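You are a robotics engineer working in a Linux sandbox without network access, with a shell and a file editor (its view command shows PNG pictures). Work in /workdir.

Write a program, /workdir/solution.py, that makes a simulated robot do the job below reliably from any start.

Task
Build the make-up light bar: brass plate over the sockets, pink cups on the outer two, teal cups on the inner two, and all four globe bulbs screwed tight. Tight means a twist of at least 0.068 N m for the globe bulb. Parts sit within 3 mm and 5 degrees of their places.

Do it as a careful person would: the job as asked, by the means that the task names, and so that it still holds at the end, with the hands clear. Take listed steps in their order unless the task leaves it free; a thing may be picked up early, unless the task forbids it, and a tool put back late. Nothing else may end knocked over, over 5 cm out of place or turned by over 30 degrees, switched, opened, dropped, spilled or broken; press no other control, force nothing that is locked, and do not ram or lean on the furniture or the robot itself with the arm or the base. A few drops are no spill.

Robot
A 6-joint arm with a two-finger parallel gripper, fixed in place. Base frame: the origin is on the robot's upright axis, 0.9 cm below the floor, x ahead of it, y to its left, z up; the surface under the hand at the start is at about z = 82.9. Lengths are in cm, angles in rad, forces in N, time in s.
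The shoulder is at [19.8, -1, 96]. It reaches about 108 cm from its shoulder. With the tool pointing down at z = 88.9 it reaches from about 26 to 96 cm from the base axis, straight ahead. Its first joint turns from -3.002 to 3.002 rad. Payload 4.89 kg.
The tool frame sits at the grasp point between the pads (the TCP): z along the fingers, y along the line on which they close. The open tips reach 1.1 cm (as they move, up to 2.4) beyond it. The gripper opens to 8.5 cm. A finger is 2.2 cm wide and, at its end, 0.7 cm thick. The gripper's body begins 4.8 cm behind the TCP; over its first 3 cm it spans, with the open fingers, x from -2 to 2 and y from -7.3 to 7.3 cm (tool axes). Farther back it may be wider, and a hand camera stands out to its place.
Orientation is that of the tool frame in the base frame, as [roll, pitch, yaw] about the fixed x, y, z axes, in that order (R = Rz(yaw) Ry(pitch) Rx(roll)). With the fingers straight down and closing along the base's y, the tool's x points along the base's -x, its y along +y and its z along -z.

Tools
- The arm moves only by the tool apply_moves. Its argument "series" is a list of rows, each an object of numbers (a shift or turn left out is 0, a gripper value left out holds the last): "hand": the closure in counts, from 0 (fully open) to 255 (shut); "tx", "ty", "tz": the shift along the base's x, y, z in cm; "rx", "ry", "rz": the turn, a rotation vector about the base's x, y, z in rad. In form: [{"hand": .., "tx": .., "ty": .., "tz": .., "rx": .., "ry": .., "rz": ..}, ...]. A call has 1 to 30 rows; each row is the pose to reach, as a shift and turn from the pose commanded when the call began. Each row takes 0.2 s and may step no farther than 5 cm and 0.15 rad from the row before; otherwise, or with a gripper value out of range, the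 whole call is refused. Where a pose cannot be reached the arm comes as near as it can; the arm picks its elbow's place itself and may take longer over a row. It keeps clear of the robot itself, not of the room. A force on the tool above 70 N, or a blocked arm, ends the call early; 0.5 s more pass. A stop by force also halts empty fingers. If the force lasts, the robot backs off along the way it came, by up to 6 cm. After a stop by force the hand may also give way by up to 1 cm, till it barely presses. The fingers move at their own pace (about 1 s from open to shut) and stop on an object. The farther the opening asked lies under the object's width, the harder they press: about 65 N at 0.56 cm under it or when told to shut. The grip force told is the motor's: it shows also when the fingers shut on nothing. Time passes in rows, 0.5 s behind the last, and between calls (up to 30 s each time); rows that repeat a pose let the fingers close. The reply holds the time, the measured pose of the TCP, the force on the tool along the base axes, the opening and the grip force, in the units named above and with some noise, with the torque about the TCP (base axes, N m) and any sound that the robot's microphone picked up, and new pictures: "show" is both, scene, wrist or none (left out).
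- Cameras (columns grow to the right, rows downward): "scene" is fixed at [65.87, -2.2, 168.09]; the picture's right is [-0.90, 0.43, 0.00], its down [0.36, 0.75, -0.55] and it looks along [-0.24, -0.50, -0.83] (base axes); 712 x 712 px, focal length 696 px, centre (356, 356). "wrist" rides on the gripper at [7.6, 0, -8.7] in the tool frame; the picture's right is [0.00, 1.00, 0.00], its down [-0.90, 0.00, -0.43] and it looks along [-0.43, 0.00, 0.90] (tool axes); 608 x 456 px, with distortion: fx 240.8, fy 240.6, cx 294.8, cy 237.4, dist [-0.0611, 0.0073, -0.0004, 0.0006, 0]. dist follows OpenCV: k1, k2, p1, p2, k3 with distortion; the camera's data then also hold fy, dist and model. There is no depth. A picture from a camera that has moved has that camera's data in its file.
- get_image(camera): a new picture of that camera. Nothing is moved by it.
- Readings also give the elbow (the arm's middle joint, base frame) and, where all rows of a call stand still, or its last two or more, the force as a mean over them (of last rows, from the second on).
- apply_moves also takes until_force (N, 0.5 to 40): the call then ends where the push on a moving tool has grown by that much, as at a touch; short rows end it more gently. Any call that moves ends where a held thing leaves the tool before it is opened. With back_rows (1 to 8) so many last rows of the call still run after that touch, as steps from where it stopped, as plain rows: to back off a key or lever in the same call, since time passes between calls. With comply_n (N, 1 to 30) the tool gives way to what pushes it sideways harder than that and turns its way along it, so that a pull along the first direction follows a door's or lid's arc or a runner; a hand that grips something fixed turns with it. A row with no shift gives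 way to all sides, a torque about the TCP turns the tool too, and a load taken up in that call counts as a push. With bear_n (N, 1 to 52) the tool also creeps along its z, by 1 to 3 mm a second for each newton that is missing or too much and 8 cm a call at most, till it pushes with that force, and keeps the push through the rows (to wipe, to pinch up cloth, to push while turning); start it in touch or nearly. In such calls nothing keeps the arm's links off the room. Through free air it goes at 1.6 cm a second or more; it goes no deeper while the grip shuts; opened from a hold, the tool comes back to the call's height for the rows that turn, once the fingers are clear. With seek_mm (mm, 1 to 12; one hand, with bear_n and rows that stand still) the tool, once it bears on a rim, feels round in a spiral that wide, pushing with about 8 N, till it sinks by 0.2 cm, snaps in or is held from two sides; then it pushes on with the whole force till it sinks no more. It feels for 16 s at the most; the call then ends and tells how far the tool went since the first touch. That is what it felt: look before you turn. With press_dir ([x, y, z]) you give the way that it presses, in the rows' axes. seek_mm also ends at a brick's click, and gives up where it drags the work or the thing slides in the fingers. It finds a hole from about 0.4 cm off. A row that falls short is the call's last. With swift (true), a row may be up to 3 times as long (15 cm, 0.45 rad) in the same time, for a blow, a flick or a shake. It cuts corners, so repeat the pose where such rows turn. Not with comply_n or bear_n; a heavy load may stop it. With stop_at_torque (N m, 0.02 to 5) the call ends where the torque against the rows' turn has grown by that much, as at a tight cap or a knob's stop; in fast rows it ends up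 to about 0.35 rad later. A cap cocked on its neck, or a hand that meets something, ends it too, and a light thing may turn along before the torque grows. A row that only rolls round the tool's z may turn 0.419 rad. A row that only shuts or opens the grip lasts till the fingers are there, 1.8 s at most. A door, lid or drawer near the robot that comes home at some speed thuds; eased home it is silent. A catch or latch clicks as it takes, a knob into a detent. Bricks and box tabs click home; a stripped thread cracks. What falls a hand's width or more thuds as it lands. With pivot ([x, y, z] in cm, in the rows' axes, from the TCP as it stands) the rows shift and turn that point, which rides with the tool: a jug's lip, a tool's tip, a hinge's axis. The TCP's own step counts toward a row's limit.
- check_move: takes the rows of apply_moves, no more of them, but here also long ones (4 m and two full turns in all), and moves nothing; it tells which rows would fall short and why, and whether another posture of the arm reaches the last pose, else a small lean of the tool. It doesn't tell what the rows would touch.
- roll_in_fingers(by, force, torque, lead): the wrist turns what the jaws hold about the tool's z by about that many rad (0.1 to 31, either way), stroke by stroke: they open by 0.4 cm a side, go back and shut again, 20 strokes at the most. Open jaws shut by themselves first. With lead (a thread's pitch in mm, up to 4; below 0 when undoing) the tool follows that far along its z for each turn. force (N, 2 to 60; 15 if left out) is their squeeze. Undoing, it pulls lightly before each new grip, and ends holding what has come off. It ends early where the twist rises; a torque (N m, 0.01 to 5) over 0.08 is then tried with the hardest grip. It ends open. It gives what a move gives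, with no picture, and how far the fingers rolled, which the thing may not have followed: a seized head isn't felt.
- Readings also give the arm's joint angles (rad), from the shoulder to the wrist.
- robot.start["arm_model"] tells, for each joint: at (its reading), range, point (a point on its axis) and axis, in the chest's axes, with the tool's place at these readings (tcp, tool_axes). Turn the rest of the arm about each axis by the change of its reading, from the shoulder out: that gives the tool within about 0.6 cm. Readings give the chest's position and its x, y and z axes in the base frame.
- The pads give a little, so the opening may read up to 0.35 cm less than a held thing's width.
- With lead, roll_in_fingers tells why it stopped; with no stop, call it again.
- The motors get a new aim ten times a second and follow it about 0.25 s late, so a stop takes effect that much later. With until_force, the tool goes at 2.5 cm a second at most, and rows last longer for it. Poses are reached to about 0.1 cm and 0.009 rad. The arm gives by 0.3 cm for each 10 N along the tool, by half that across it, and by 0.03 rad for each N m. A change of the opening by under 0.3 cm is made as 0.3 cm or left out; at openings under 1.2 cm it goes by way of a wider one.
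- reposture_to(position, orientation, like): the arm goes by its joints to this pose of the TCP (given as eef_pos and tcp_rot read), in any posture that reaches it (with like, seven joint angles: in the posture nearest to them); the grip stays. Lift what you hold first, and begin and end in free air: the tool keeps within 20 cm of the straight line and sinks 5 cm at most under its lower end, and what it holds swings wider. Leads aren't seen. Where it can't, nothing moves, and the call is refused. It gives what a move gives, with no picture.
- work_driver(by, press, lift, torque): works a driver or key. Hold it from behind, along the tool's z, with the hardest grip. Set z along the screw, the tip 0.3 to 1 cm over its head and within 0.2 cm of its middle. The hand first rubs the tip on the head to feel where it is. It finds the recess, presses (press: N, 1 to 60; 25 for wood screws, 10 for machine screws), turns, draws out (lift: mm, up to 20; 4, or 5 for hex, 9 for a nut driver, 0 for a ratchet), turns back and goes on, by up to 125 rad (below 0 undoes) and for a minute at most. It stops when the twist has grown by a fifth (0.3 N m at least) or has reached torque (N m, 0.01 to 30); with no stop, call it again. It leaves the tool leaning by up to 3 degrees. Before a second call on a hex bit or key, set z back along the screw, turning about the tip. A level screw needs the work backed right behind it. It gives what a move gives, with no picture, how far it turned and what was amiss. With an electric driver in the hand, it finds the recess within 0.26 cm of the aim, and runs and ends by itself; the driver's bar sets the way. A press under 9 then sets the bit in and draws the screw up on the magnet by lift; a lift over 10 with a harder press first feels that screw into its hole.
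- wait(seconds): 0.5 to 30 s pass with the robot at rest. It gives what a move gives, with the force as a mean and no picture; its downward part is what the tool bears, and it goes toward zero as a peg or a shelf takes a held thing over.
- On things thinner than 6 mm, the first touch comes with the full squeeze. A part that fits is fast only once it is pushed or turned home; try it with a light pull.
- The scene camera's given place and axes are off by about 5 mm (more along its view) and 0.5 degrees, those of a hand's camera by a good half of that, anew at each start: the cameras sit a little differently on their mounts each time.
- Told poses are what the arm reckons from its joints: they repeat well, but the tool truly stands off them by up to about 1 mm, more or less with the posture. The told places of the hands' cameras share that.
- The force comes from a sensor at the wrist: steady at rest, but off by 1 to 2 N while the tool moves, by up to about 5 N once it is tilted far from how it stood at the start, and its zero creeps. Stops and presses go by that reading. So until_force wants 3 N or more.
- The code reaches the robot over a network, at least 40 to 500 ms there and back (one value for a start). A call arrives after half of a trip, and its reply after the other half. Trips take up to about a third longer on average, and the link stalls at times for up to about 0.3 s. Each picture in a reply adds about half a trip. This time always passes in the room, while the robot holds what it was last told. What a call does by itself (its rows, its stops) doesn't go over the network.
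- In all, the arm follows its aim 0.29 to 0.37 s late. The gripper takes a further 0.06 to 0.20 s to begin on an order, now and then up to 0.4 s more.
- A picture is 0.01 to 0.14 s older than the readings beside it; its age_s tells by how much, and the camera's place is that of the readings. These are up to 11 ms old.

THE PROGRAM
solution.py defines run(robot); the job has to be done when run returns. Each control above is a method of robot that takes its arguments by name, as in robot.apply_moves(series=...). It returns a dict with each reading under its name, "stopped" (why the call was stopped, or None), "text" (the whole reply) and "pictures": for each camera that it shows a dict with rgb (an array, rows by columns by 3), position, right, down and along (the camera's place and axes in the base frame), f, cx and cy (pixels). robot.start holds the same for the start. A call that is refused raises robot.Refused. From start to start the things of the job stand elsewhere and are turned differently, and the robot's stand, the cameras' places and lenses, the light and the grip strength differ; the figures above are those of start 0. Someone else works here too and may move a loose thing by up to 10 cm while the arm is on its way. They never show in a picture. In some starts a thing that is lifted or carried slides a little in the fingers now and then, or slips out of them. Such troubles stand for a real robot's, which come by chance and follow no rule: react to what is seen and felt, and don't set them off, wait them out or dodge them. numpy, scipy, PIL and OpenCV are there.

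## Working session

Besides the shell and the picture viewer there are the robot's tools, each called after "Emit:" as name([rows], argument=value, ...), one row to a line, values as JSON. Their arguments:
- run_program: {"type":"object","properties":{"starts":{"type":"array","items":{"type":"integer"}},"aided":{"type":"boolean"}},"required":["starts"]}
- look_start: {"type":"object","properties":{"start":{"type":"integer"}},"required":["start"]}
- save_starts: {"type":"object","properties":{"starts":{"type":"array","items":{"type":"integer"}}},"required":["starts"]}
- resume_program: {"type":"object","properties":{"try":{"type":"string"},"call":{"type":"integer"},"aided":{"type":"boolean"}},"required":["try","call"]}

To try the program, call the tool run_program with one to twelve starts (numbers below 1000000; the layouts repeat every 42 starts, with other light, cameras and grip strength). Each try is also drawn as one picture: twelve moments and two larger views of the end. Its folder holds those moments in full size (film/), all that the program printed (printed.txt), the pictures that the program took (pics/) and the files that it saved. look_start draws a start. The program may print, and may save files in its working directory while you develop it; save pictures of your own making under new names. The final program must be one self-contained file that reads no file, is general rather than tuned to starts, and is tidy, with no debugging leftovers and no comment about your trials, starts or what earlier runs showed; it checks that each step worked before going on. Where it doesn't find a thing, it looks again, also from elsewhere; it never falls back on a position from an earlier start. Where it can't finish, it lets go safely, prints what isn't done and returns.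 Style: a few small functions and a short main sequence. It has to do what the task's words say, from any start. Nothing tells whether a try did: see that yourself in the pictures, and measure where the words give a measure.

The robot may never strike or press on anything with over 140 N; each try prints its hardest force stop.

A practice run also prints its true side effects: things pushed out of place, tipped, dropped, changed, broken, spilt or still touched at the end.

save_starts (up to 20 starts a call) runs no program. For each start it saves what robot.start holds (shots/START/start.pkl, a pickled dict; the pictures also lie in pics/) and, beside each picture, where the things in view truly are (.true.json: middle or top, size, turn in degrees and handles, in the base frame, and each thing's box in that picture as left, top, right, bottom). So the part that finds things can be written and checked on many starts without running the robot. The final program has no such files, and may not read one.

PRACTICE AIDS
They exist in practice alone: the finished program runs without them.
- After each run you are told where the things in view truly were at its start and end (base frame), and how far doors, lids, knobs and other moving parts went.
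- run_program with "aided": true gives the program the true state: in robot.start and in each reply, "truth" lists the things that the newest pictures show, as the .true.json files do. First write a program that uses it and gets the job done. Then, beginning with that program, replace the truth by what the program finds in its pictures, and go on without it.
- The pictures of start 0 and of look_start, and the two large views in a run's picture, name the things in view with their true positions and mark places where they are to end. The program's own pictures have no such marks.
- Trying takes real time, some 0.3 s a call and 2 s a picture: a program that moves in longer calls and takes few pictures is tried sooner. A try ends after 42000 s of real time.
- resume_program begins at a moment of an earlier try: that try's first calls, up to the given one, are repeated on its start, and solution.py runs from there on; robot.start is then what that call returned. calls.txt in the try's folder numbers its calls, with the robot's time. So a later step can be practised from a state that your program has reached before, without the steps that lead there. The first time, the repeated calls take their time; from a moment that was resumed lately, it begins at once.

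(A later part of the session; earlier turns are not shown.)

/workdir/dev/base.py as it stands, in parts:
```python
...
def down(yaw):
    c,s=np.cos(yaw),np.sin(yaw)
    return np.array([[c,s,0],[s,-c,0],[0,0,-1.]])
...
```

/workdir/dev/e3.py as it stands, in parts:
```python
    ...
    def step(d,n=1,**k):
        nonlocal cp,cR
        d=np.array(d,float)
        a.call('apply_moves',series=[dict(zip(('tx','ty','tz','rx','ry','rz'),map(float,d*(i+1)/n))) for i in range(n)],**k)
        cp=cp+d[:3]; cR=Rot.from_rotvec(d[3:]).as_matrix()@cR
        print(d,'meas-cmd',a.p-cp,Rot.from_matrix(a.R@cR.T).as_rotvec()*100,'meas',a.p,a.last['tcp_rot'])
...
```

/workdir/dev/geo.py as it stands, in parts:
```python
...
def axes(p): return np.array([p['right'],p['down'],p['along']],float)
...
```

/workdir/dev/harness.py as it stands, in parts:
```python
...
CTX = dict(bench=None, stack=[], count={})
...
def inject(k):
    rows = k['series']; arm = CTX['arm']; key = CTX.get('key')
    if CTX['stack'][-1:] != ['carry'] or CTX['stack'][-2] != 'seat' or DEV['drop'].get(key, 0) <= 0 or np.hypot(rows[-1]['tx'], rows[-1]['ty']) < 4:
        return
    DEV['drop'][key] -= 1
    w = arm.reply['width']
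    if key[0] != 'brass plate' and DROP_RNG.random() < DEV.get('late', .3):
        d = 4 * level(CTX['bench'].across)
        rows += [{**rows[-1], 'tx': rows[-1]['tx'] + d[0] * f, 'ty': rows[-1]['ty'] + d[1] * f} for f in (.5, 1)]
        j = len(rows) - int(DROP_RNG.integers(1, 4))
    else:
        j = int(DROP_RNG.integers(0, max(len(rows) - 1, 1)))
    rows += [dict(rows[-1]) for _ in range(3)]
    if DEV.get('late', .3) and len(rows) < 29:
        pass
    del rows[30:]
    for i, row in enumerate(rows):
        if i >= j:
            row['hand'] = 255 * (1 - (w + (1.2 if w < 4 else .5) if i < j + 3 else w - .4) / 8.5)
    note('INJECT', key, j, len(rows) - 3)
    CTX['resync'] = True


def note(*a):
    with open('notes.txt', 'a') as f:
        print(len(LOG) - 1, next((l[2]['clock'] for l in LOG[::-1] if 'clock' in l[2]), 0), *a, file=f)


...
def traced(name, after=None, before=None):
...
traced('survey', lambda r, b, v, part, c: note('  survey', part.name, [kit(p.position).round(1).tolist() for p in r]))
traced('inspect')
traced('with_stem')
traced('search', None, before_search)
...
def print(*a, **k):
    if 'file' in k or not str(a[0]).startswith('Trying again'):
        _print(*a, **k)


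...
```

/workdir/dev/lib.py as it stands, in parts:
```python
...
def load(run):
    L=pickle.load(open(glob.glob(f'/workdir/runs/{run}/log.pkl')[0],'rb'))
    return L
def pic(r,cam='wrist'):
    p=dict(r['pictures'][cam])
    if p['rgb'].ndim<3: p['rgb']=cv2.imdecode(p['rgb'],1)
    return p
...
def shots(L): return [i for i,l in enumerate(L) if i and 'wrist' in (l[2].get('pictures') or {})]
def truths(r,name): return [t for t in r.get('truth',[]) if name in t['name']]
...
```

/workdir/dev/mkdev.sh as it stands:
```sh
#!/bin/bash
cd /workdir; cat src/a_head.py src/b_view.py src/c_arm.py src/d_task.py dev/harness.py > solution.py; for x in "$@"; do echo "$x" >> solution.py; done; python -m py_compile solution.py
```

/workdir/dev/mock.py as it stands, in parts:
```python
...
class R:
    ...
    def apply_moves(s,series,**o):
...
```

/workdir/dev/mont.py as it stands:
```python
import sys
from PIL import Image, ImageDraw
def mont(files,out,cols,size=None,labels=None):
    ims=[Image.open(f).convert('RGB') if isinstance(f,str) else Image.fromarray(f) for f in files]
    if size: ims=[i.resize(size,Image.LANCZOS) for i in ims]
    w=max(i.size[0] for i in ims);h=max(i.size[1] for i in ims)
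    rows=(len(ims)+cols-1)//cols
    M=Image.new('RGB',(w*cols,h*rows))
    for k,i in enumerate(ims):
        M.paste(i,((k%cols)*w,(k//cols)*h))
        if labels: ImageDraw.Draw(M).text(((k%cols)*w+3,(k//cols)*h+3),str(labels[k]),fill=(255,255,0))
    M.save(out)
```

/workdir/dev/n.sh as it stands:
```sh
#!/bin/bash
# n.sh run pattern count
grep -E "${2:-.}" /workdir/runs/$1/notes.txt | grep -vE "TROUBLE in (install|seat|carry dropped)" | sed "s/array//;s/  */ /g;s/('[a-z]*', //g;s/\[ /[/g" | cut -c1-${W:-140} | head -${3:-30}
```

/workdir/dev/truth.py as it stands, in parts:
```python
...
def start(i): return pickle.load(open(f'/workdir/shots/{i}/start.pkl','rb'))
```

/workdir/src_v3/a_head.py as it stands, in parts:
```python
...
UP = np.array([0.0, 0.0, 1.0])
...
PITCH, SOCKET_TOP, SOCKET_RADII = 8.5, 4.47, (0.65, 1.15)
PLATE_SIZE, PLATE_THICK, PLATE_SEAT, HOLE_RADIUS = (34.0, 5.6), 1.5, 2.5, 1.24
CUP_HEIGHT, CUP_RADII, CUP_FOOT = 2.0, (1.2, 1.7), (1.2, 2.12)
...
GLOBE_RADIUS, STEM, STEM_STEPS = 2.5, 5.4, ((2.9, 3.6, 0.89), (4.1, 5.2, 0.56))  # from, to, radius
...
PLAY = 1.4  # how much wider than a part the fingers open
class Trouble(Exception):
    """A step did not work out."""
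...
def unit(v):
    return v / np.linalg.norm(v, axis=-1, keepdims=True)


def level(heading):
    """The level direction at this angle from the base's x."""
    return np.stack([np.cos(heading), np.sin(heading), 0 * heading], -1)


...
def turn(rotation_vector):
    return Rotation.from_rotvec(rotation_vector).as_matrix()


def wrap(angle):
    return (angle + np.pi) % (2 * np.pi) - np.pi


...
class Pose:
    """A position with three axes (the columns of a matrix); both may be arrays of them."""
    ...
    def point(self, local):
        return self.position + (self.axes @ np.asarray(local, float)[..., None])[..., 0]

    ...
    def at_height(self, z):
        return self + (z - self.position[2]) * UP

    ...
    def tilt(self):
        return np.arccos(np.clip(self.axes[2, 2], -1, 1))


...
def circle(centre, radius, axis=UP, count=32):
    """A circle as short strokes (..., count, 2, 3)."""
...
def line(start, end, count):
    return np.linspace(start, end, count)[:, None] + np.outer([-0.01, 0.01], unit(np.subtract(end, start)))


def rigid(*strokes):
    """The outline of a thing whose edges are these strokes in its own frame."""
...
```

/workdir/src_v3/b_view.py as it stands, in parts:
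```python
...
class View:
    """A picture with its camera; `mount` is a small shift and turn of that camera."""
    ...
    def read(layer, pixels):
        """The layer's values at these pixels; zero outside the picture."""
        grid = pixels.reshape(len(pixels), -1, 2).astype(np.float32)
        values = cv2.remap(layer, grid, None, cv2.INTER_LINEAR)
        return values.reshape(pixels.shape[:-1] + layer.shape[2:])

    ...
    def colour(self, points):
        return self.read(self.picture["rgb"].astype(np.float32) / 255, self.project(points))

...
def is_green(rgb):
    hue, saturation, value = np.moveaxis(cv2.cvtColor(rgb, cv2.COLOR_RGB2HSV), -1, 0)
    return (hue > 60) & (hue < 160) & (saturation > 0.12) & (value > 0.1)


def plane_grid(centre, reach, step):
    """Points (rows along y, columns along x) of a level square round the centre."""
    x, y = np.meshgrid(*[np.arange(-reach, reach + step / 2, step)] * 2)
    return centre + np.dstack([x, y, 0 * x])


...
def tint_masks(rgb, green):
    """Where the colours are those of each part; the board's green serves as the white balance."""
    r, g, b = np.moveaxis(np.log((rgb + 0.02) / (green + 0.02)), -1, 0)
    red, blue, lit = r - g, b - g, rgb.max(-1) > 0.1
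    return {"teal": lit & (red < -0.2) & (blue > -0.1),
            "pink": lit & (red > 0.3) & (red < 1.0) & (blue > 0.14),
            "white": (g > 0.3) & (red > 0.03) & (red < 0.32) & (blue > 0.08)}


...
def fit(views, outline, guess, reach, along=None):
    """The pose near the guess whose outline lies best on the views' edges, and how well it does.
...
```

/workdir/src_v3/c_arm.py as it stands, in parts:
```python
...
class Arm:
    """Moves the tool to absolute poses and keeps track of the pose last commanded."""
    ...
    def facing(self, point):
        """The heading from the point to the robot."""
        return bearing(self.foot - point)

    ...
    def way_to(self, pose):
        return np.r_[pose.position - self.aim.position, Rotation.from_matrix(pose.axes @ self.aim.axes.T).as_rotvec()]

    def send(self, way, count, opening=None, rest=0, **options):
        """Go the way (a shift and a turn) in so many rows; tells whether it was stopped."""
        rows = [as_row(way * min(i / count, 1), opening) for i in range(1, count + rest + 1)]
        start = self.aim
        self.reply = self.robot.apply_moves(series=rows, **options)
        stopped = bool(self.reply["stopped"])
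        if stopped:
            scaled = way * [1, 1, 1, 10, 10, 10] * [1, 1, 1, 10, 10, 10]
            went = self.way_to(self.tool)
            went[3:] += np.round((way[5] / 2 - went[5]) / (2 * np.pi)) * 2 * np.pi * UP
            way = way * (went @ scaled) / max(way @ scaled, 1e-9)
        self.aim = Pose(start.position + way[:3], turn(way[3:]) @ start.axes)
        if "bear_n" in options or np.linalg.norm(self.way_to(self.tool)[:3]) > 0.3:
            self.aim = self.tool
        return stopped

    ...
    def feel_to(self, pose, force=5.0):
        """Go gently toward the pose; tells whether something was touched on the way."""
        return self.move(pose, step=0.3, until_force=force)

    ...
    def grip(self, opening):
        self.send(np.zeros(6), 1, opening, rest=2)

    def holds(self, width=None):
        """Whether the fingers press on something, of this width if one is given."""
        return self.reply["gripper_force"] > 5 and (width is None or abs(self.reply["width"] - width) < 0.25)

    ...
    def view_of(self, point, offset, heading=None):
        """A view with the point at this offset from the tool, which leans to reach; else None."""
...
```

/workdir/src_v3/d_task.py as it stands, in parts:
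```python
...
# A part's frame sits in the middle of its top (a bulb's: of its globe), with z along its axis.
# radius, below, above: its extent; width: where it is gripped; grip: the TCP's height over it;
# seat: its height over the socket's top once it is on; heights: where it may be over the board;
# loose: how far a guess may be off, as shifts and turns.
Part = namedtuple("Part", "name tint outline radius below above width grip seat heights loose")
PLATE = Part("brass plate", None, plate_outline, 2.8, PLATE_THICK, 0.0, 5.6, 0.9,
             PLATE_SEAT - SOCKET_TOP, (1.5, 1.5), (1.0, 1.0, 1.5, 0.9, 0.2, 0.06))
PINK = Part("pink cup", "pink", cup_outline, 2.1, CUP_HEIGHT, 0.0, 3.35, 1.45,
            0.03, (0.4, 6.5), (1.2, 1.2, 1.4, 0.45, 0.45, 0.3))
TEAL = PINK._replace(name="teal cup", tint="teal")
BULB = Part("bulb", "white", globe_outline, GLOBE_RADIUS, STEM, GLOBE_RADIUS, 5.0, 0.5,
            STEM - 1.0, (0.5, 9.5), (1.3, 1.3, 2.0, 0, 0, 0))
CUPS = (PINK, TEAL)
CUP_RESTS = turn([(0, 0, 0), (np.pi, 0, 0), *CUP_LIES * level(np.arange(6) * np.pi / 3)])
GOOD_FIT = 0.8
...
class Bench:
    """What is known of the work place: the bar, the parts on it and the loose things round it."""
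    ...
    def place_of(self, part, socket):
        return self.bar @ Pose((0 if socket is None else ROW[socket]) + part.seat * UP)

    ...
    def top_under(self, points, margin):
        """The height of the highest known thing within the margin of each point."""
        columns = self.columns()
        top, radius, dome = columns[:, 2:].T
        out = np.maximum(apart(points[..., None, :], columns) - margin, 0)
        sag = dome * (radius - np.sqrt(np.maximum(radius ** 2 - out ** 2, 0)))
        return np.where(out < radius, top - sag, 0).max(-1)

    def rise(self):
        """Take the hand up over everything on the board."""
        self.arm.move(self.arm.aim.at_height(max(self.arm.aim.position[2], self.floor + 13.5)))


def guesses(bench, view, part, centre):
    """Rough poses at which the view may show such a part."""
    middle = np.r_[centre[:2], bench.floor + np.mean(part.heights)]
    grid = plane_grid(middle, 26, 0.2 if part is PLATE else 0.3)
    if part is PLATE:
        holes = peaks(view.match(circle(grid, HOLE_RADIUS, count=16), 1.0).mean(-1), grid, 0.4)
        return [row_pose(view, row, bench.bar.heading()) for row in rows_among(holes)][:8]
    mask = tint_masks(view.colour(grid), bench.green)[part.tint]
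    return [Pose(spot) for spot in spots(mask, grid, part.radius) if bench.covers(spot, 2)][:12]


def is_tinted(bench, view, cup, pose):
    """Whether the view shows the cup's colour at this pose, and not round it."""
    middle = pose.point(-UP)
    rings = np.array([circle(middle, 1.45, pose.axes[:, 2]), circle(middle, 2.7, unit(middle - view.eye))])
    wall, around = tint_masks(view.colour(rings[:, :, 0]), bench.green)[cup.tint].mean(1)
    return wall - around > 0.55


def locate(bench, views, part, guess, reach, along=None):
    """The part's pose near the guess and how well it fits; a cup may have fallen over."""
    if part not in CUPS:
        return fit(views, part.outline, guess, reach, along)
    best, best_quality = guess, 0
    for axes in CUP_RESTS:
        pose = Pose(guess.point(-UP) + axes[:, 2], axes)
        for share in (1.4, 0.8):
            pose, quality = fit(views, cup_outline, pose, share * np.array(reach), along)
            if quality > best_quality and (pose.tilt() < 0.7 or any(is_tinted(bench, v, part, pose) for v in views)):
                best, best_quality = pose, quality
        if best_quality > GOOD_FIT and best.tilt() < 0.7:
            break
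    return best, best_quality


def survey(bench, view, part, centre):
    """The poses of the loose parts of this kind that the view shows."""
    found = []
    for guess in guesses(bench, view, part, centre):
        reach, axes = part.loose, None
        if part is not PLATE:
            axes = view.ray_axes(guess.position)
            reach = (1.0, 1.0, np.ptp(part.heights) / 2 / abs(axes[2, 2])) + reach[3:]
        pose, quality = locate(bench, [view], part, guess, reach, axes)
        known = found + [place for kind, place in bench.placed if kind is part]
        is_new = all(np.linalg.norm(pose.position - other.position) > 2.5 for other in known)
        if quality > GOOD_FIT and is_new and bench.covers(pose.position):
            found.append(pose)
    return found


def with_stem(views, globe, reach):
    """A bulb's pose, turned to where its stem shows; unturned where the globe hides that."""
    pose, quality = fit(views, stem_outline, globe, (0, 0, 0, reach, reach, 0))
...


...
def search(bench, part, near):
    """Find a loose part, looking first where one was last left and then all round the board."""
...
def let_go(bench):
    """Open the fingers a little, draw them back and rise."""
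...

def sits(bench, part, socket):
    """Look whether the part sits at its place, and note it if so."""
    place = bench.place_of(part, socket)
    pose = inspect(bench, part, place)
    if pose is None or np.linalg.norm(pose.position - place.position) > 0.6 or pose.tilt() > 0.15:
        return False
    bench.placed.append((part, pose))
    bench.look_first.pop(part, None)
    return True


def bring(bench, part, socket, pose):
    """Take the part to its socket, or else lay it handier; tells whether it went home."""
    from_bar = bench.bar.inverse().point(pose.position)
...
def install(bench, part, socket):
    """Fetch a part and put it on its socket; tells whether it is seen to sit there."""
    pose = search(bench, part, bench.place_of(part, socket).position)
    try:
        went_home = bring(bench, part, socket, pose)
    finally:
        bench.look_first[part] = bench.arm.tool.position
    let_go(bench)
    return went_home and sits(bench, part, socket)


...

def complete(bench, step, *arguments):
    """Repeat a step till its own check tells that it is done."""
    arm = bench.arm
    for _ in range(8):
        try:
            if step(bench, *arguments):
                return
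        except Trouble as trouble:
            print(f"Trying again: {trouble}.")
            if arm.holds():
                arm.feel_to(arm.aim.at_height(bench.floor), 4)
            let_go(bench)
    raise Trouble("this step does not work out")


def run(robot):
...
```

```bash
cd /workdir && python - <<'EOF'
import re
def sub(f,a,b):
    s=open(f).read(); assert s.count(a)==1,(f,a,s.count(a)); open(f,'w').write(s.replace(a,b))
def func(f,name,new):
    s=open(f).read(); m=re.search(r'^def %s\(.*?(?=^\n\n)'%name,s,re.S|re.M); open(f,'w').write(s[:m.start()]+new.strip('\n')+'\n'+s[m.end():])
A,B,C,D=['src/%s.py'%x for x in ('a_head','b_view','c_arm','d_task')]
s=open(A).read().rstrip('\n')
s+='''
plate_skin = rigid(*(line([-16, y, 0], [16, y, 0], 17) for y in (-1.8, 1.8)))
cup_skin = rigid(circle(-1.6 * UP, 1.9))
globe_skin = rigid(circle(0 * UP, 1.5))

'''
open(A,'w').write(s)
sub(B,'''    return {"teal": lit''','''    return {"brass": lit & (red > 0.2) & (blue < -0.2),
            "teal": lit''')
sub(D,'''# radius, below, above: its extent; width: where it is gripped; grip: the TCP's height over it;
# seat: its height over the socket's top once it is on; heights: where it may be over the board;
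# loose: how far a guess may be off, as shifts and turns.
Part = namedtuple("Part", "name tint outline radius below above width grip seat heights loose")
PLATE = Part("brass plate", None, plate_outline, 2.8, PLATE_THICK, 0.0, 5.6, 0.9,
             PLATE_SEAT - SOCKET_TOP, (1.5, 1.5), (1.0, 1.0, 1.5, 0.9, 0.2, 0.06))
PINK = Part("pink cup", "pink", cup_outline, 2.1, CUP_HEIGHT, 0.0, 3.35, 1.45,
            0.03, (0.4, 6.5), (1.2, 1.2, 1.4, 0.45, 0.45, 0.3))
TEAL = PINK._replace(name="teal cup", tint="teal")
BULB = Part("bulb", "white", globe_outline, GLOBE_RADIUS, STEM, GLOBE_RADIUS, 5.0, 0.5,
            STEM - 1.0, (0.5, 9.5), (1.3, 1.3, 2.0, 0, 0, 0))
''','''# skin: where it shows its tint; radius, below, above: its extent; width: where it is gripped;
# grip: the TCP's height over it; seat: its height over the socket's top once it is on;
# height, spread: where it may be over the board; loose: how far a guess may be off (shifts, turns).
Part = namedtuple("Part", "name tint outline skin radius below above width grip seat height spread loose")
PLATE = Part("brass plate", "brass", plate_outline, plate_skin, radius=2.8, below=PLATE_THICK, above=0.0,
             width=5.6, grip=0.9, seat=PLATE_SEAT - SOCKET_TOP, height=1.5, spread=5.0,
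             loose=(1.0, 1.0, 1.5, 0.9, 0.2, 0.06))
PINK = Part("pink cup", "pink", cup_outline, cup_skin, radius=2.1, below=CUP_HEIGHT, above=0.0,
            width=3.35, grip=1.45, seat=0.03, height=3.45, spread=3.05, loose=(1.2, 1.2, 1.4, 0.45, 0.45, 0.3))
TEAL = PINK._replace(name="teal cup", tint="teal")
BULB = Part("bulb", "white", globe_outline, globe_skin, radius=GLOBE_RADIUS, below=STEM, above=GLOBE_RADIUS,
            width=5.0, grip=0.5, seat=STEM - 1.0, height=5.0, spread=4.5, loose=(1.3, 1.3, 2.0, 0, 0, 0))
''')
sub(D,'''    middle = np.r_[centre[:2], bench.floor + np.mean(part.heights)]
    grid = plane_grid(middle, 26, 0.2 if part is PLATE else 0.3)''','''    grid = plane_grid(np.r_[centre[:2], bench.floor + part.height], 26, 0.2 if part is PLATE else 0.3)''')
sub(D,"np.ptp(part.heights) / 2 / abs","part.spread / abs")
func(D,'is_tinted','''
def is_tinted(bench, views, part, pose):
    """Whether a view shows the part's colour at this pose; a fallen cup's must also end round it."""
    def share(view, strokes):
        return tint_masks(view.colour(strokes), bench.green)[part.tint].mean()

    if part not in CUPS or pose.tilt() < 0.7:
        return any(share(view, part.skin(pose, view.eye)) > 0.2 for view in views)
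    middle = pose.point(-UP)
    wall = circle(middle, 1.45, pose.axes[:, 2])
    return any(share(view, wall) - share(view, circle(middle, 2.7, unit(middle - view.eye))) > 0.55 for view in views)
''')
func(D,'locate','''
def locate(bench, views, part, guess, reach, along=None):
    """The part's pose near the guess and how well it fits; a cup may have fallen over."""
    starts, shares = [guess], [1.0]
    if part in CUPS:
        starts, shares = [Pose(guess.point(-UP) + axes[:, 2], axes) for axes in CUP_RESTS], [1.4, 0.8]
    best, best_quality = guess, 0
    for pose in starts:
        for share in shares:
            pose, quality = fit(views, part.outline, pose, share * np.array(reach), along)
            rests = pose.position[2] < bench.floor + part.height + part.spread + 0.5
            if quality > best_quality and rests and is_tinted(bench, views, part, pose):
                best, best_quality = pose, quality
        if best_quality > GOOD_FIT and best.tilt() < 0.7:
            break
    return best, best_quality
''')
func(D,'inspect','''
def close_views(bench, part, point):
    """Yields two close views of the point and, if more is needed, these with two from the sides."""
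    height = max(7.0, bench.top_under(point, 12) + 3 - point[2])
    heading = bench.across if part is PLATE else bench.arm.facing(point)
    bench.rise()
    views = []
    for stations in ([(0, (4, -4, height + 3)), (0, (0, 0, height))],
                     [(1.6, (2, 0, height + 2)), (-1.6, (2, 0, height + 2))]):
        views += filter(None, [bench.arm.view_of(point, offset, heading + side) for side, offset in stations])
        if views:
            yield views


def inspect(bench, part, guess):
    """The part's pose as close views show it, or None if it is not there."""
    for views in close_views(bench, part, guess.position):
        pose, quality = locate(bench, views, part, guess, part.loose)
        if quality < 0.55:
            break
        if part is BULB:
            pose = with_stem(views, Pose(pose.position), 3.0)
        lying = part is BULB and pose.position[2] < bench.floor + STEM - 0.6
        if quality > GOOD_FIT and not (lying and pose.tilt() < 0.1):
            return pose if pose.tilt() > 0.08 else Pose(pose.position, turn(pose.heading() * UP))
    return None
''')
func(D,'sits','''
def sits(bench, part, socket):
    """Look whether the part shows at its place as well as in any pose near it, and note it if so."""
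    place = bench.place_of(part, socket)
    for views in close_views(bench, part, place.position):
        pose, quality = fit(views, part.outline, place, 0.35 * np.array(part.loose))
        _, elsewhere = fit(views, part.outline, place, part.loose)
        if quality > max(GOOD_FIT, elsewhere) - 0.1 and pose.tilt() < 0.15 and is_tinted(bench, views, part, pose):
            bench.placed.append((part, pose))
            bench.look_first.pop(part, None)
            return True
    return False
''')
sub(D,'''    pose = search(bench, part, bench.place_of(part, socket).position)
''','''    if part in bench.look_first and sits(bench, part, socket):
        return True
    pose = search(bench, part, bench.place_of(part, socket).position)
''')
open('dev/ed.py','w').write('''import re
def sub(f,a,b):
    s=open(f).read(); assert s.count(a)==1,(f,a,s.count(a)); open(f,'w').write(s.replace(a,b))
def func(f,name,new):
    s=open(f).read(); m=re.search(r'^def %s\\(.*?(?=^\\n\\n|\\Z)'%name,s,re.S|re.M); open(f,'w').write(s[:m.start()]+new.strip('\\n')+'\\n'+s[m.end():])
A,B,C,D=['/workdir/src/%s.py'%x for x in ('a_head','b_view','c_arm','d_task')]
H='/workdir/dev/harness.py'
''')
sub('dev/harness.py',"traced('inspect')","traced('inspect')\ntraced('sits', lambda r, *a: note('  sits ->', r))")
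sub('dev/harness.py',"d = 4 * level(CTX['bench'].across)\n        rows += [{**rows[-1], 'tx': rows[-1]['tx'] + d[0] * f, 'ty': rows[-1]['ty'] + d[1] * f} for f in (.5, 1)]","d = 8 * level(CTX['bench'].across)\n        rows += [{**rows[-1], 'tx': rows[-1]['tx'] + d[0] * f, 'ty': rows[-1]['ty'] + d[1] * f} for f in (.25, .5, .75, 1)]")
EOF
cat > dev/t25.py <<'EOF'
# offline: new sits on logged views
from lib import *
from types import SimpleNamespace as NS
for run in sys.argv[1:]:
    L=load(run); S=shots(L); out=[]
    b=[t for i in S for t in truths(L[i][2],'work board')][0]
    c=View(pic(L[S[0]][2])).colour(plane_grid(np.array(b['centre']),12,.5)); B=NS(green=np.median(c[is_green(c)],0))
    N=open(f'/workdir/runs/{run}/notes.txt').read().split('\n'); part=None
    for a,l in zip(N,N[1:]):
        if '== install' in a: part={'brass':PLATE,'pink':PINK,'teal':TEAL,'bulb':BULB}[a.split()[4]]
        if ' seated ' in a and 'inspect q' in l and part is not BULB:
            i=int(l.split()[0]); n,k,r=L[i]; js=[s for s in S if s<i][-k['n']:]; g=Pose(*k['guess'])
            V=[View(pic(L[j][2]),k['mount']) for j in js]
            p,q=fit(V,part.outline,g,.35*np.array(part.loose)); _,e=fit(V,part.outline,g,part.loose)
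            out.append('%.2f/%.2f t%d %d'%(q,e,np.degrees(p.tilt()),is_tinted(B,V,part,p)))
    print(run,' | '.join(out))
EOF
cd dev; python t25.py $(cd ../runs; ls -d 029_*)
```

```text
029_start19 0.90/0.90 t1 1 | 1.00/0.85 t1 1 | 0.95/0.95 t1 1 | 0.97/0.97 t0 1 | 0.99/0.99 t1 1
029_start20 0.90/0.90 t1 1 | 0.98/0.98 t1 1 | 0.98/0.98 t2 1 | 0.96/0.96 t2 1 | 0.96/0.96 t1 1
029_start23 0.85/0.85 t0 1 | 0.93/0.87 t2 1
029_start24 0.92/0.92 t0 1 | 0.99/0.99 t3 1 | 0.93/0.95 t1 1 | 1.01/1.01 t0 1 | 0.97/0.98 t0 1
029_start25 0.85/0.85 t1 1 | 0.93/0.94 t1 1 | 0.89/0.88 t3 1 | 0.94/0.94 t1 1 | 0.91/0.91 t1 1
029_start26 0.91/0.91 t2 1 | 0.97/0.97 t1 1 | 0.91/0.92 t3 1 | 0.99/0.99 t1 1 | 0.95/0.95 t1 1
029_start27 0.85/0.85 t1 1 | 0.96/0.96 t1 1 | 0.91/0.91 t0 1 | 0.93/0.94 t1 1 | 0.96/0.96 t0 1
029_start28 0.88/0.88 t0 1 | 0.95/0.97 t2 1 | 0.96/0.96 t2 1 | 1.00/1.00 t1 1 | 0.98/0.98 t0 1
029_start30 0.88/0.88 t0 1 | 1.06/1.06 t2 1 | 1.01/1.01 t2 1 | 1.05/1.05 t1 1 | 1.02/1.02 t1 1
029_start31 0.86/0.86 t1 1 | 0.93/0.93 t1 1 | 0.92/0.92 t3 1 | 0.92/0.93 t1 1 | 0.94/0.94 t1 1
029_start32 0.93/0.93 t1 1 | 0.99/0.99 t3 1 | 0.98/0.98 t2 1 | 0.99/0.99 t1 1 | 0.99/0.99 t0 1
029_start4 0.86/0.86 t1 1 | 0.98/0.98 t2 1 | 0.95/0.95 t3 1 | 0.91/0.91 t2 1 | 0.96/0.96 t1 1
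```

```bash
cd /workdir/dev && python - <<'EOF'
from lib import *
L=load('029_start23')
for i in range(186,200):
    n,k,r=L[i]
    if n=='apply_moves': print(i,r['clock'],np.array(r['eef_pos']),r['width'],r['gripper_force'],r['contact_force'],r['stopped'],[round(x.get('hand',-1)) for x in k['series']][-1:],[(np.array(t['centre']),t['tilt']) for t in truths(r,'socket cup')][:1])
EOF
W=130 ./n.sh 029_start23 . 70 | tail -26 | grep -v chest; grep -c . ../runs/029_start23/printed.txt; cat ../runs/029_start23/printed.txt | cut -c1-200
```

```text
186 337.9 [ 79.04 -35.8   96.03] 8.52 0.1 [-0.1, 0.2, 0.2] None [0] [(array([ 78.9, -35.8,  83.7]), 0)]
189 340.1 [ 79.05 -35.79  96.02] 8.52 0.1 [-0.2, 0.0, 0.3] None [-1] [(array([ 78.9, -35.8,  83.7]), 0)]
190 341.3 [ 78.94 -35.74  96.03] 4.73 0.0 [0.1, 0.1, 0.0] None [112] [(array([ 78.9, -35.8,  83.7]), 0)]
191 346.8 [ 78.89 -35.76  89.22] 4.73 0.2 [-0.2, 0.2, 0.5] None [-1] [(array([ 86.8, -35.7,  83.7]), 0)]
192 349.6 [ 78.88 -35.75  86.21] 4.73 0.0 [-0.5, 0.2, 0.3] None [-1] [(array([ 86.8, -35.7,  83.7]), 0)]
193 351.4 [ 78.88 -35.75  86.21] 2.93 0.1 [-0.2, 0.1, 0.0] None [166] [(array([ 86.8, -35.7,  83.7]), 0)]
194 352.6 [ 78.84 -35.72  90.17] 2.93 0.1 [-0.1, 0.4, 0.0] None [-1] [(array([ 86.8, -35.7,  83.7]), 0)]
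195 353.7 [ 78.86 -35.7   97.45] 2.93 0.0 [0.1, 0.3, 0.0] None [-1] [(array([ 86.8, -35.7,  83.7]), 0)]
196 354.7 [ 78.87 -35.71  97.45] 2.93 0.1 [-0.2, 0.3, 0.1] None [-1] [(array([ 86.8, -35.7,  83.7]), 0)]
197 355.9 [ 78.87 -35.71  97.45] 2.93 0.1 [0.1, 0.2, -0.1] None [-1] [(array([ 86.8, -35.7,  83.7]), 0)]
193 351.4 TROUBLE in pick the pink cup is not in the fingers
195 353.7 == install pink cup 0
196 354.7 TRUTH [[47.5, 8.9, -0.2], 0), [33.1, 3.5, 1.0], 0), [33.2, -9.7, 1.0], 0), [-12.7, 9.0, 3.5], 0)]
206 357.9 survey pink cup [[47.2, 9.0, 1.2], [44.8, -3.3, 2.5], [50.0, 1.5, 2.8]]
213 379.4 inspect q 1.21 [47.36 8.9 0.83] tilt 1.1 err (([-0.11, -0.06, 0.04]), 0)
219 390.1 picked 3.31 20.5 [-0.05 -0. 1.54] lean 0.01 slant 0.00 head 129
222 397.4 STOP stopped in row 20: the held thing left the tool; the commanded pose is now the measured on [1.75 3. 9.35]
222 397.4 TROUBLE in carry stopped in row 20: the held thing left the tool; the commanded pose is now the measured one
224 399.8 == install pink cup 0
225 400.7 TRUTH [[5.7, 3.5, 1.0], 0), [33.1, 3.5, 1.0], 0), [33.2, -9.7, 1.0], 0), [-12.7, 9.0, 3.5], 0)]
230 403.8 survey pink cup [[-13.4, 9.0, 3.8], [5.6, 3.5, 2.4]]
236 409.6 inspect q 1.18 [5.65 3.51 2.08] tilt 0.8 err (([-0.06, -0.01, 0.09]), 0)
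242 420.8 picked 3.29 20.2 [-0.06 -0. 1.5 ] lean 0.01 slant 0.01 head 99
247 427.1 in_hand q 0.94 [0.1 0.03 -0.05] tilt 0.9 err (([-0.05, 0.15, 0.1 ]), 0)
250 448.4 SEEK t since the first touch: [-0.52, 0.19, -0.15]
256 454.9 in_hand q 0.93 [0.14 0.01 -0.36] tilt 2.4 err (([-0.09, 0.18, 0.06]), 3)
256 454.9 SLID [0.14 0.01 -0.36] [-0.03 -0.03 0.02]
259 476.1 SEEK ool went since the first touch: [-0.67, -0.17, -0.02]
265 482.7 in_hand q 0.91 [0.06 -0.04 -0.21] tilt 1.5 err (([-0.12, 0.18, 0.15]), 1)
268 504.1 SEEK nt since the first touch: [-0.78, -0.01, 0.11]
1
Stopped: this step does not work out. Not done: the pink cup on socket 1, the pink cup on socket 4, the teal cup on socket 2, the teal cup on socket 3, the bulb in socket 1, tightening bulb 1, the bul
```

```bash
cd /workdir/dev && python - <<'EOF'
from ed import *
func(D,'sits','''
def sits(bench, part, socket):
    """Look whether the part shows at its place as well as in any pose near it, and note it if so."""
    place = bench.place_of(part, socket)
    rivals = [place @ Pose([x, 0, 0]) for x in ((-PITCH, 0, PITCH) if part is PLATE else (0,))]
    for views in close_views(bench, part, place.position):
        pose, quality = fit(views, part.outline, place, 0.35 * np.array(part.loose))
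        needed = max(GOOD_FIT, *(fit(views, part.outline, rival, part.loose)[1] for rival in rivals)) - 0.1
        if quality > needed and pose.tilt() < 0.15 and is_tinted(bench, views, part, pose):
            bench.placed.append((part, pose))
            bench.look_first.pop(part, None)
            return True
    return False
''')
EOF
for s in 19 25 30; do W=100 ./n.sh 029_start$s "twist|tight" 12; echo; done
```

```text
357 448.7 twist 0.954 True 0.04 -0.05 [-0.1, -0.2, 0.3]
359 456.9 twist 0.230 False 0.008 0.1 [0.1, -0.3, 0.4]
360 461.0 twist 0.104 True 0.008 0.07 [0.4, -0.5, 0.7]
361 462.4 tight True [0.07, 0.06, 0.29]
439 592.0 twist 0.999 True 0.04 -0.06 [0.5, -0.1, 0.3]
441 600.2 twist 0.230 False 0.008 0.11 [0.4, 0.0, -0.2]
442 603.3 twist 0.062 True 0.008 0.09 [0.4, 0.3, 0.3]
443 604.9 tight True [-0.02, 0.08, 0.3]
521 734.8 twist 0.933 True 0.04 -0.04 [0.0, 0.0, 0.1]
523 743.0 twist 0.230 False 0.008 0.12 [0.3, -0.2, 0.0]
524 747.4 twist 0.113 True 0.008 0.06 [0.3, 0.0, 0.2]
525 749.0 tight True [0.01, 0.04, 0.23]

270 432.4 twist 1.088 True 0.04 -0.04 [0.1, 0.9, 0.1]
272 440.6 twist 0.210 True 0.008 0.01 [1.2, 0.8, 0.1]
273 442.2 tight True [-0.09, 0.15, 0.27]
352 575.9 twist 1.034 True 0.04 -0.02 [0.6, 0.7, 0.3]
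354 584.2 twist 0.230 False 0.008 0.08 [0.3, 0.6, -0.1]
355 586.2 twist 0.025 True 0.008 0.03 [1.1, 0.8, -0.4]
356 587.7 tight True [-0.09, 0.14, 0.31]
434 721.3 twist 1.039 True 0.04 -0.01 [0.9, 0.5, 0.6]
436 729.6 twist 0.230 False 0.008 0.07 [0.7, 0.3, -0.2]
437 731.5 twist 0.021 True 0.008 0.03 [0.5, -0.2, -0.1]
438 733.1 tight True [0.03, 0.04, 0.3]
516 868.1 twist 0.972 True 0.04 -0.03 [1.0, 0.6, 0.5]

279 412.3 twist 0.262 True 0.04 -0.02 [-0.2, 0.4, 0.7]
281 420.4 twist 0.230 False 0.008 0.02 [-0.5, 0.6, 0.5]
282 427.0 twist 0.230 False 0.008 0.0 [-0.6, 0.1, 0.7]
283 433.7 twist 0.230 False 0.008 0.04 [-0.4, 0.5, 0.8]
284 440.3 twist 0.230 False 0.008 0.09 [-0.7, 0.6, 0.4]
285 444.4 twist 0.105 True 0.008 0.06 [-1.2, 0.3, 0.5]
286 445.9 tight True [-0.09, -0.17, 0.29]
365 571.1 twist 0.655 True 0.04 0.0 [-0.8, 0.8, 0.3]
367 579.2 twist 0.230 False 0.008 0.04 [-0.6, 1.0, 0.4]
368 585.9 twist 0.230 False 0.008 0.06 [-0.5, 0.3, 0.2]
369 591.8 twist 0.179 True 0.008 0.03 [-0.8, 0.7, 0.4]
370 593.2 tight True [-0.16, -0.18, 0.28]
```

```bash
cd /workdir && grep -n -E "46[012]\.[0-9]" runs/029_start19/calls.txt | cut -c1-160; cat dev/e10.py | head -20; cat > solution.py <<'EOF'
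import numpy as np
def run(robot):
    out=[]
    for i in range(30):
        r=robot.apply_moves(series=[{'rz':-0.008}]*3)
        extra=[l for l in r['text'].split('\n') if 'sound' in l.lower() or 'crack' in l.lower()]
        out.append('%.2f%s'%(r['torque'][2],extra or ''))
    print(' '.join(out), r['gripper_force'])
EOF
```

```text
302:302 461.0 s apply_moves
303:303 462.4 s apply_moves

@experiment
def run(robot):
    b = resumed(robot, [0.076, 0.06, -0.198, 0.001, -0.002, -0.0], [51.11, 21.36, 87.79], -91.3); arm = b.arm
    know(b)
    c = np.array([t for t in truth_of('socket cup') if t['tilt'] > 90][0]['centre'])
    h = b.across + np.pi / 2
    arm.move(Pose(c + 6 * UP, downward(h)), 5.7)
    arm.feel_to(Pose(c + 1.9 * UP, downward(h)))
    note(arm.grip(3.8), arm.reply['gripper_force'])
    arm.move(arm.aim + 6 * UP)
    home = pivot = b.bar.point([23, -7, 2.2 - SOCKET_TOP]); h = b.across
    arm.move(Pose(pivot + 7 * UP, downward(h)))
    arm.feel_to(Pose(pivot + 0.3 * UP, downward(h)))
    arm.grip(5.1)
    at = lambda p, lean: Pose(p - downward(h, lean)[:, 2], downward(h, lean))
    for deg in (60, 64, 68, 72, 76, 80, 85, 90, 95):
        arm.move(at(pivot, -.9)); arm.grip(3.8)
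        lean = np.radians(deg) - .9
        arm.move(arm.aim + UP)
```

Emit:
resume_program(try="029_start19", call=303)

```text
start 19: the program ran to its end; ended at 508 s after 30 calls; force stops 0; side effects: bar bulb3 is still touched; picture: runs/030_start19/film.png
truly, at the start (base frame, cm): brass cover plate middle [26.2, -68.5, 84.3], turned 171.0 degrees; fluted socket cup middle [67.1, -61.7, 83.4], turned -75.0 degrees; fluted socket cup middle [59.3, -70.6, 84.6], turned 171.0 degrees; fluted socket cup middle [57.2, -83.6, 84.6], turned 171.0 degrees; fluted socket cup middle [58.2, -77.1, 84.6], turned 171.0 degrees; globe bulb middle [33.8, -79.1, 87.9], turned 171.0 degrees; globe bulb middle [25.9, -77.8, 87.9], turned 171.0 degrees; globe bulb middle [18.0, -76.5, 87.9], turned 171.0 degrees; globe bulb middle [10.1, -75.2, 87.9], turned 171.0 degrees; light bar base middle [27.6, -59.6, 85.9], turned 171.0 degrees; light bar work board middle [35.8, -70.1, 84.1], turned 171.0 degrees
truly, at the end (base frame, cm): brass cover plate middle [27.7, -59.7, 85.3], turned 170.0 degrees; fluted socket cup middle [40.2, -61.8, 87.1], turned -122.0 degrees; fluted socket cup middle [23.4, -59.0, 87.1], turned 138.0 degrees; fluted socket cup middle [31.8, -60.4, 87.1], turned 142.0 degrees; fluted socket cup middle [15.1, -57.6, 87.1], turned 137.0 degrees; globe bulb middle [33.8, -79.1, 87.9], turned 171.0 degrees; globe bulb middle [25.9, -77.8, 87.9], turned 171.0 degrees; globe bulb middle [18.0, -76.5, 87.9], turned 171.0 degrees; globe bulb middle [15.1, -57.5, 90.4], turned 171.0 degrees; light bar base middle [27.7, -59.6, 85.9], turned 170.0 degrees; curling wand switch middle [-3.1, -62.7, 86.8], turned to -0.0 degrees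 (shut 0.0, open 50.0); light bar work board middle [35.8, -70.1, 84.1], turned 171.0 degrees; curling wand middle [-13.0, -61.6, 84.2], turned 171.0 degrees; rechargeable cell middle [-4.9, -73.1, 83.2], turned -169.0 degrees; curling wand cord middle [0.9, -90.2, 87.3]; nail lamp middle [23.5, -92.4, 87.6], turned 171.0 degrees
truly, parts that move: wax heat dial turns from 0 (shut) to 140 (open) degrees: 0 at the start, 0 to 0 on the way, 0 at the end; roller heater switch turns from 0 (shut) to 50 (open) degrees: -0 at the start, -0 to -0 on the way, -0 at the end; hair dryer switch turns from 0 (shut) to 50 (open) degrees: -0 at the start, -0 to -0 on the way, -0 at the end; roller heater lid turns from 0 (shut) to 95 (open) degrees: -0 at the start, -0 to -0 on the way, -0 at the end; cleaner start button slides from 0 (shut) to 3 (open) mm: -0 at the start, -0 to -0 on the way, -0 at the end; curling wand switch turns from 0 (shut) to 50 (open) degrees: -0 at the start, -0 to -0 on the way, -0 at the end
0.63 0.80 1.11 1.08 1.12 0.99 1.10 1.11 1.11 1.10 1.11 1.11 1.12 1.09 1.11 1.02 1.11 1.09 1.11 1.11 1.02 1.12 1.08 1.10 1.11 1.11 1.09 1.12 1.12 0.99 17.1
```

```bash
cd /workdir/dev && python - <<'EOF'
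from ed import *
sub(C,'''        self.reply = self.robot.apply_moves(series=rows, **options)
        stopped = bool(self.reply["stopped"])
        if stopped:
            scaled = way * [1, 1, 1, 10, 10, 10] * [1, 1, 1, 10, 10, 10]
            went = self.way_to(self.tool)
            went[3:] += np.round((way[5] / 2 - went[5]) / (2 * np.pi)) * 2 * np.pi * UP
            way = way * (went @ scaled) / max(way @ scaled, 1e-9)
        self.aim = Pose(start.position + way[:3], turn(way[3:]) @ start.axes)
''','''        try:
            self.reply = self.robot.apply_moves(series=rows, **options)
        except self.robot.Refused as refusal:
            raise Trouble(f"a move was refused ({refusal})") from refusal
        stopped = bool(self.reply["stopped"])
        if stopped:
            way = way * self.share_gone(way)
        self.aim = Pose(self.aim.position + way[:3], turn(way[3:]) @ self.aim.axes)
''')
sub(C,'''        start = self.aim
''','')
sub(C,'''    def send(self''','''    def share_gone(self, way):
        """How much of the way the tool has gone; a turn of 0.1 rad weighs as much as 1 cm."""
        went = self.way_to(self.tool)
        went[5] = way[5] / 2 + wrap(went[5] - way[5] / 2)
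        weighted = way * np.repeat([1, 100], 3)
        return went @ weighted / max(way @ weighted, 1e-9)

    def send(self''')
func(D,'complete','''
def complete(bench, step, *arguments):
    """Repeat a step till its own check tells that it is done; what is held at a mishap is put down."""
    arm = bench.arm
    for _ in range(8):
        try:
            if step(bench, *arguments):
                return
        except Trouble as trouble:
            print(f"Trying again: {trouble}.")
            if arm.holds():
                arm.feel_to(arm.aim.at_height(bench.floor), 4)
            let_go(bench)
    raise Trouble("this step does not work out")
''')
func(D,'run','''
def run(robot):
    steps = [("the brass plate", install, PLATE, None)]
    for cup, k in ((PINK, 0), (PINK, 3), (TEAL, 1), (TEAL, 2)):
        steps += [(f"the {cup.name} on socket {k + 1}", install, cup, k)]
    for k in range(4):
        steps += [(f"the bulb in socket {k + 1}", install, BULB, k), (f"tightening bulb {k + 1}", screw, k)]
    arm = Arm(robot)
    try:
        bench = Bench(arm)
        while steps:
            complete(bench, *steps[0][1:])
            steps.pop(0)
        print("The light bar is built.")
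    except Trouble as trouble:
        print(f"Stopped: {trouble}. Not done: {', '.join(step[0] for step in steps)}.")
        if arm.holds():
            arm.grip(arm.reply["width"] + PLAY)
    arm.feel_to(arm.aim + 6 * UP, 10)
''')
EOF
cd ..; awk 'length>118{print FILENAME": "FNR": "length}' src/*.py; cat src/a_head.py src/b_view.py src/c_arm.py src/d_task.py > /tmp/s.py; python -m pyflakes /tmp/s.py 2>&1 | head; dev/mkdev.sh "drops(1,1,1)"; cd dev; N=2 timeout 500 python mock.py 2>&1 | tail -5
```

```text
src/c_arm.py: 89: 121
src/d_task.py: 250: 119
python3.13: No module named pyflakes
Stopped: this step does not work out. Not done: the brass plate, the pink cup on socket 1, the pink cup on socket 4, the teal cup on socket 2, the teal cup on socket 3, the bulb in socket 1, tightening bulb 1, the bulb in socket 2, tightening bulb 2, the bulb in socket 3, tightening bulb 3, the bulb in socket 4, tightening bulb 4.
e

[([0.0, 9.0, 2.6], np.float64(0.0)), ([33.0, -3.3, 2.0], np.float64(0.0)), ([33.0, 3.3, 2.0], np.float64(0.0)), ([33.0, -9.9, 2.0], np.float64(0.0)), ([35.0, 13.0, 1.6], np.float64(0.4)), ([9.2, -9.2, 5.8], np.float64(0.0)), ([1.2, -9.2, 5.8], np.float64(0.0)), ([-6.8, -9.2, 5.8], np.float64(0.0)), ([-14.8, -9.2, 5.8], np.float64(0.0))]
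```

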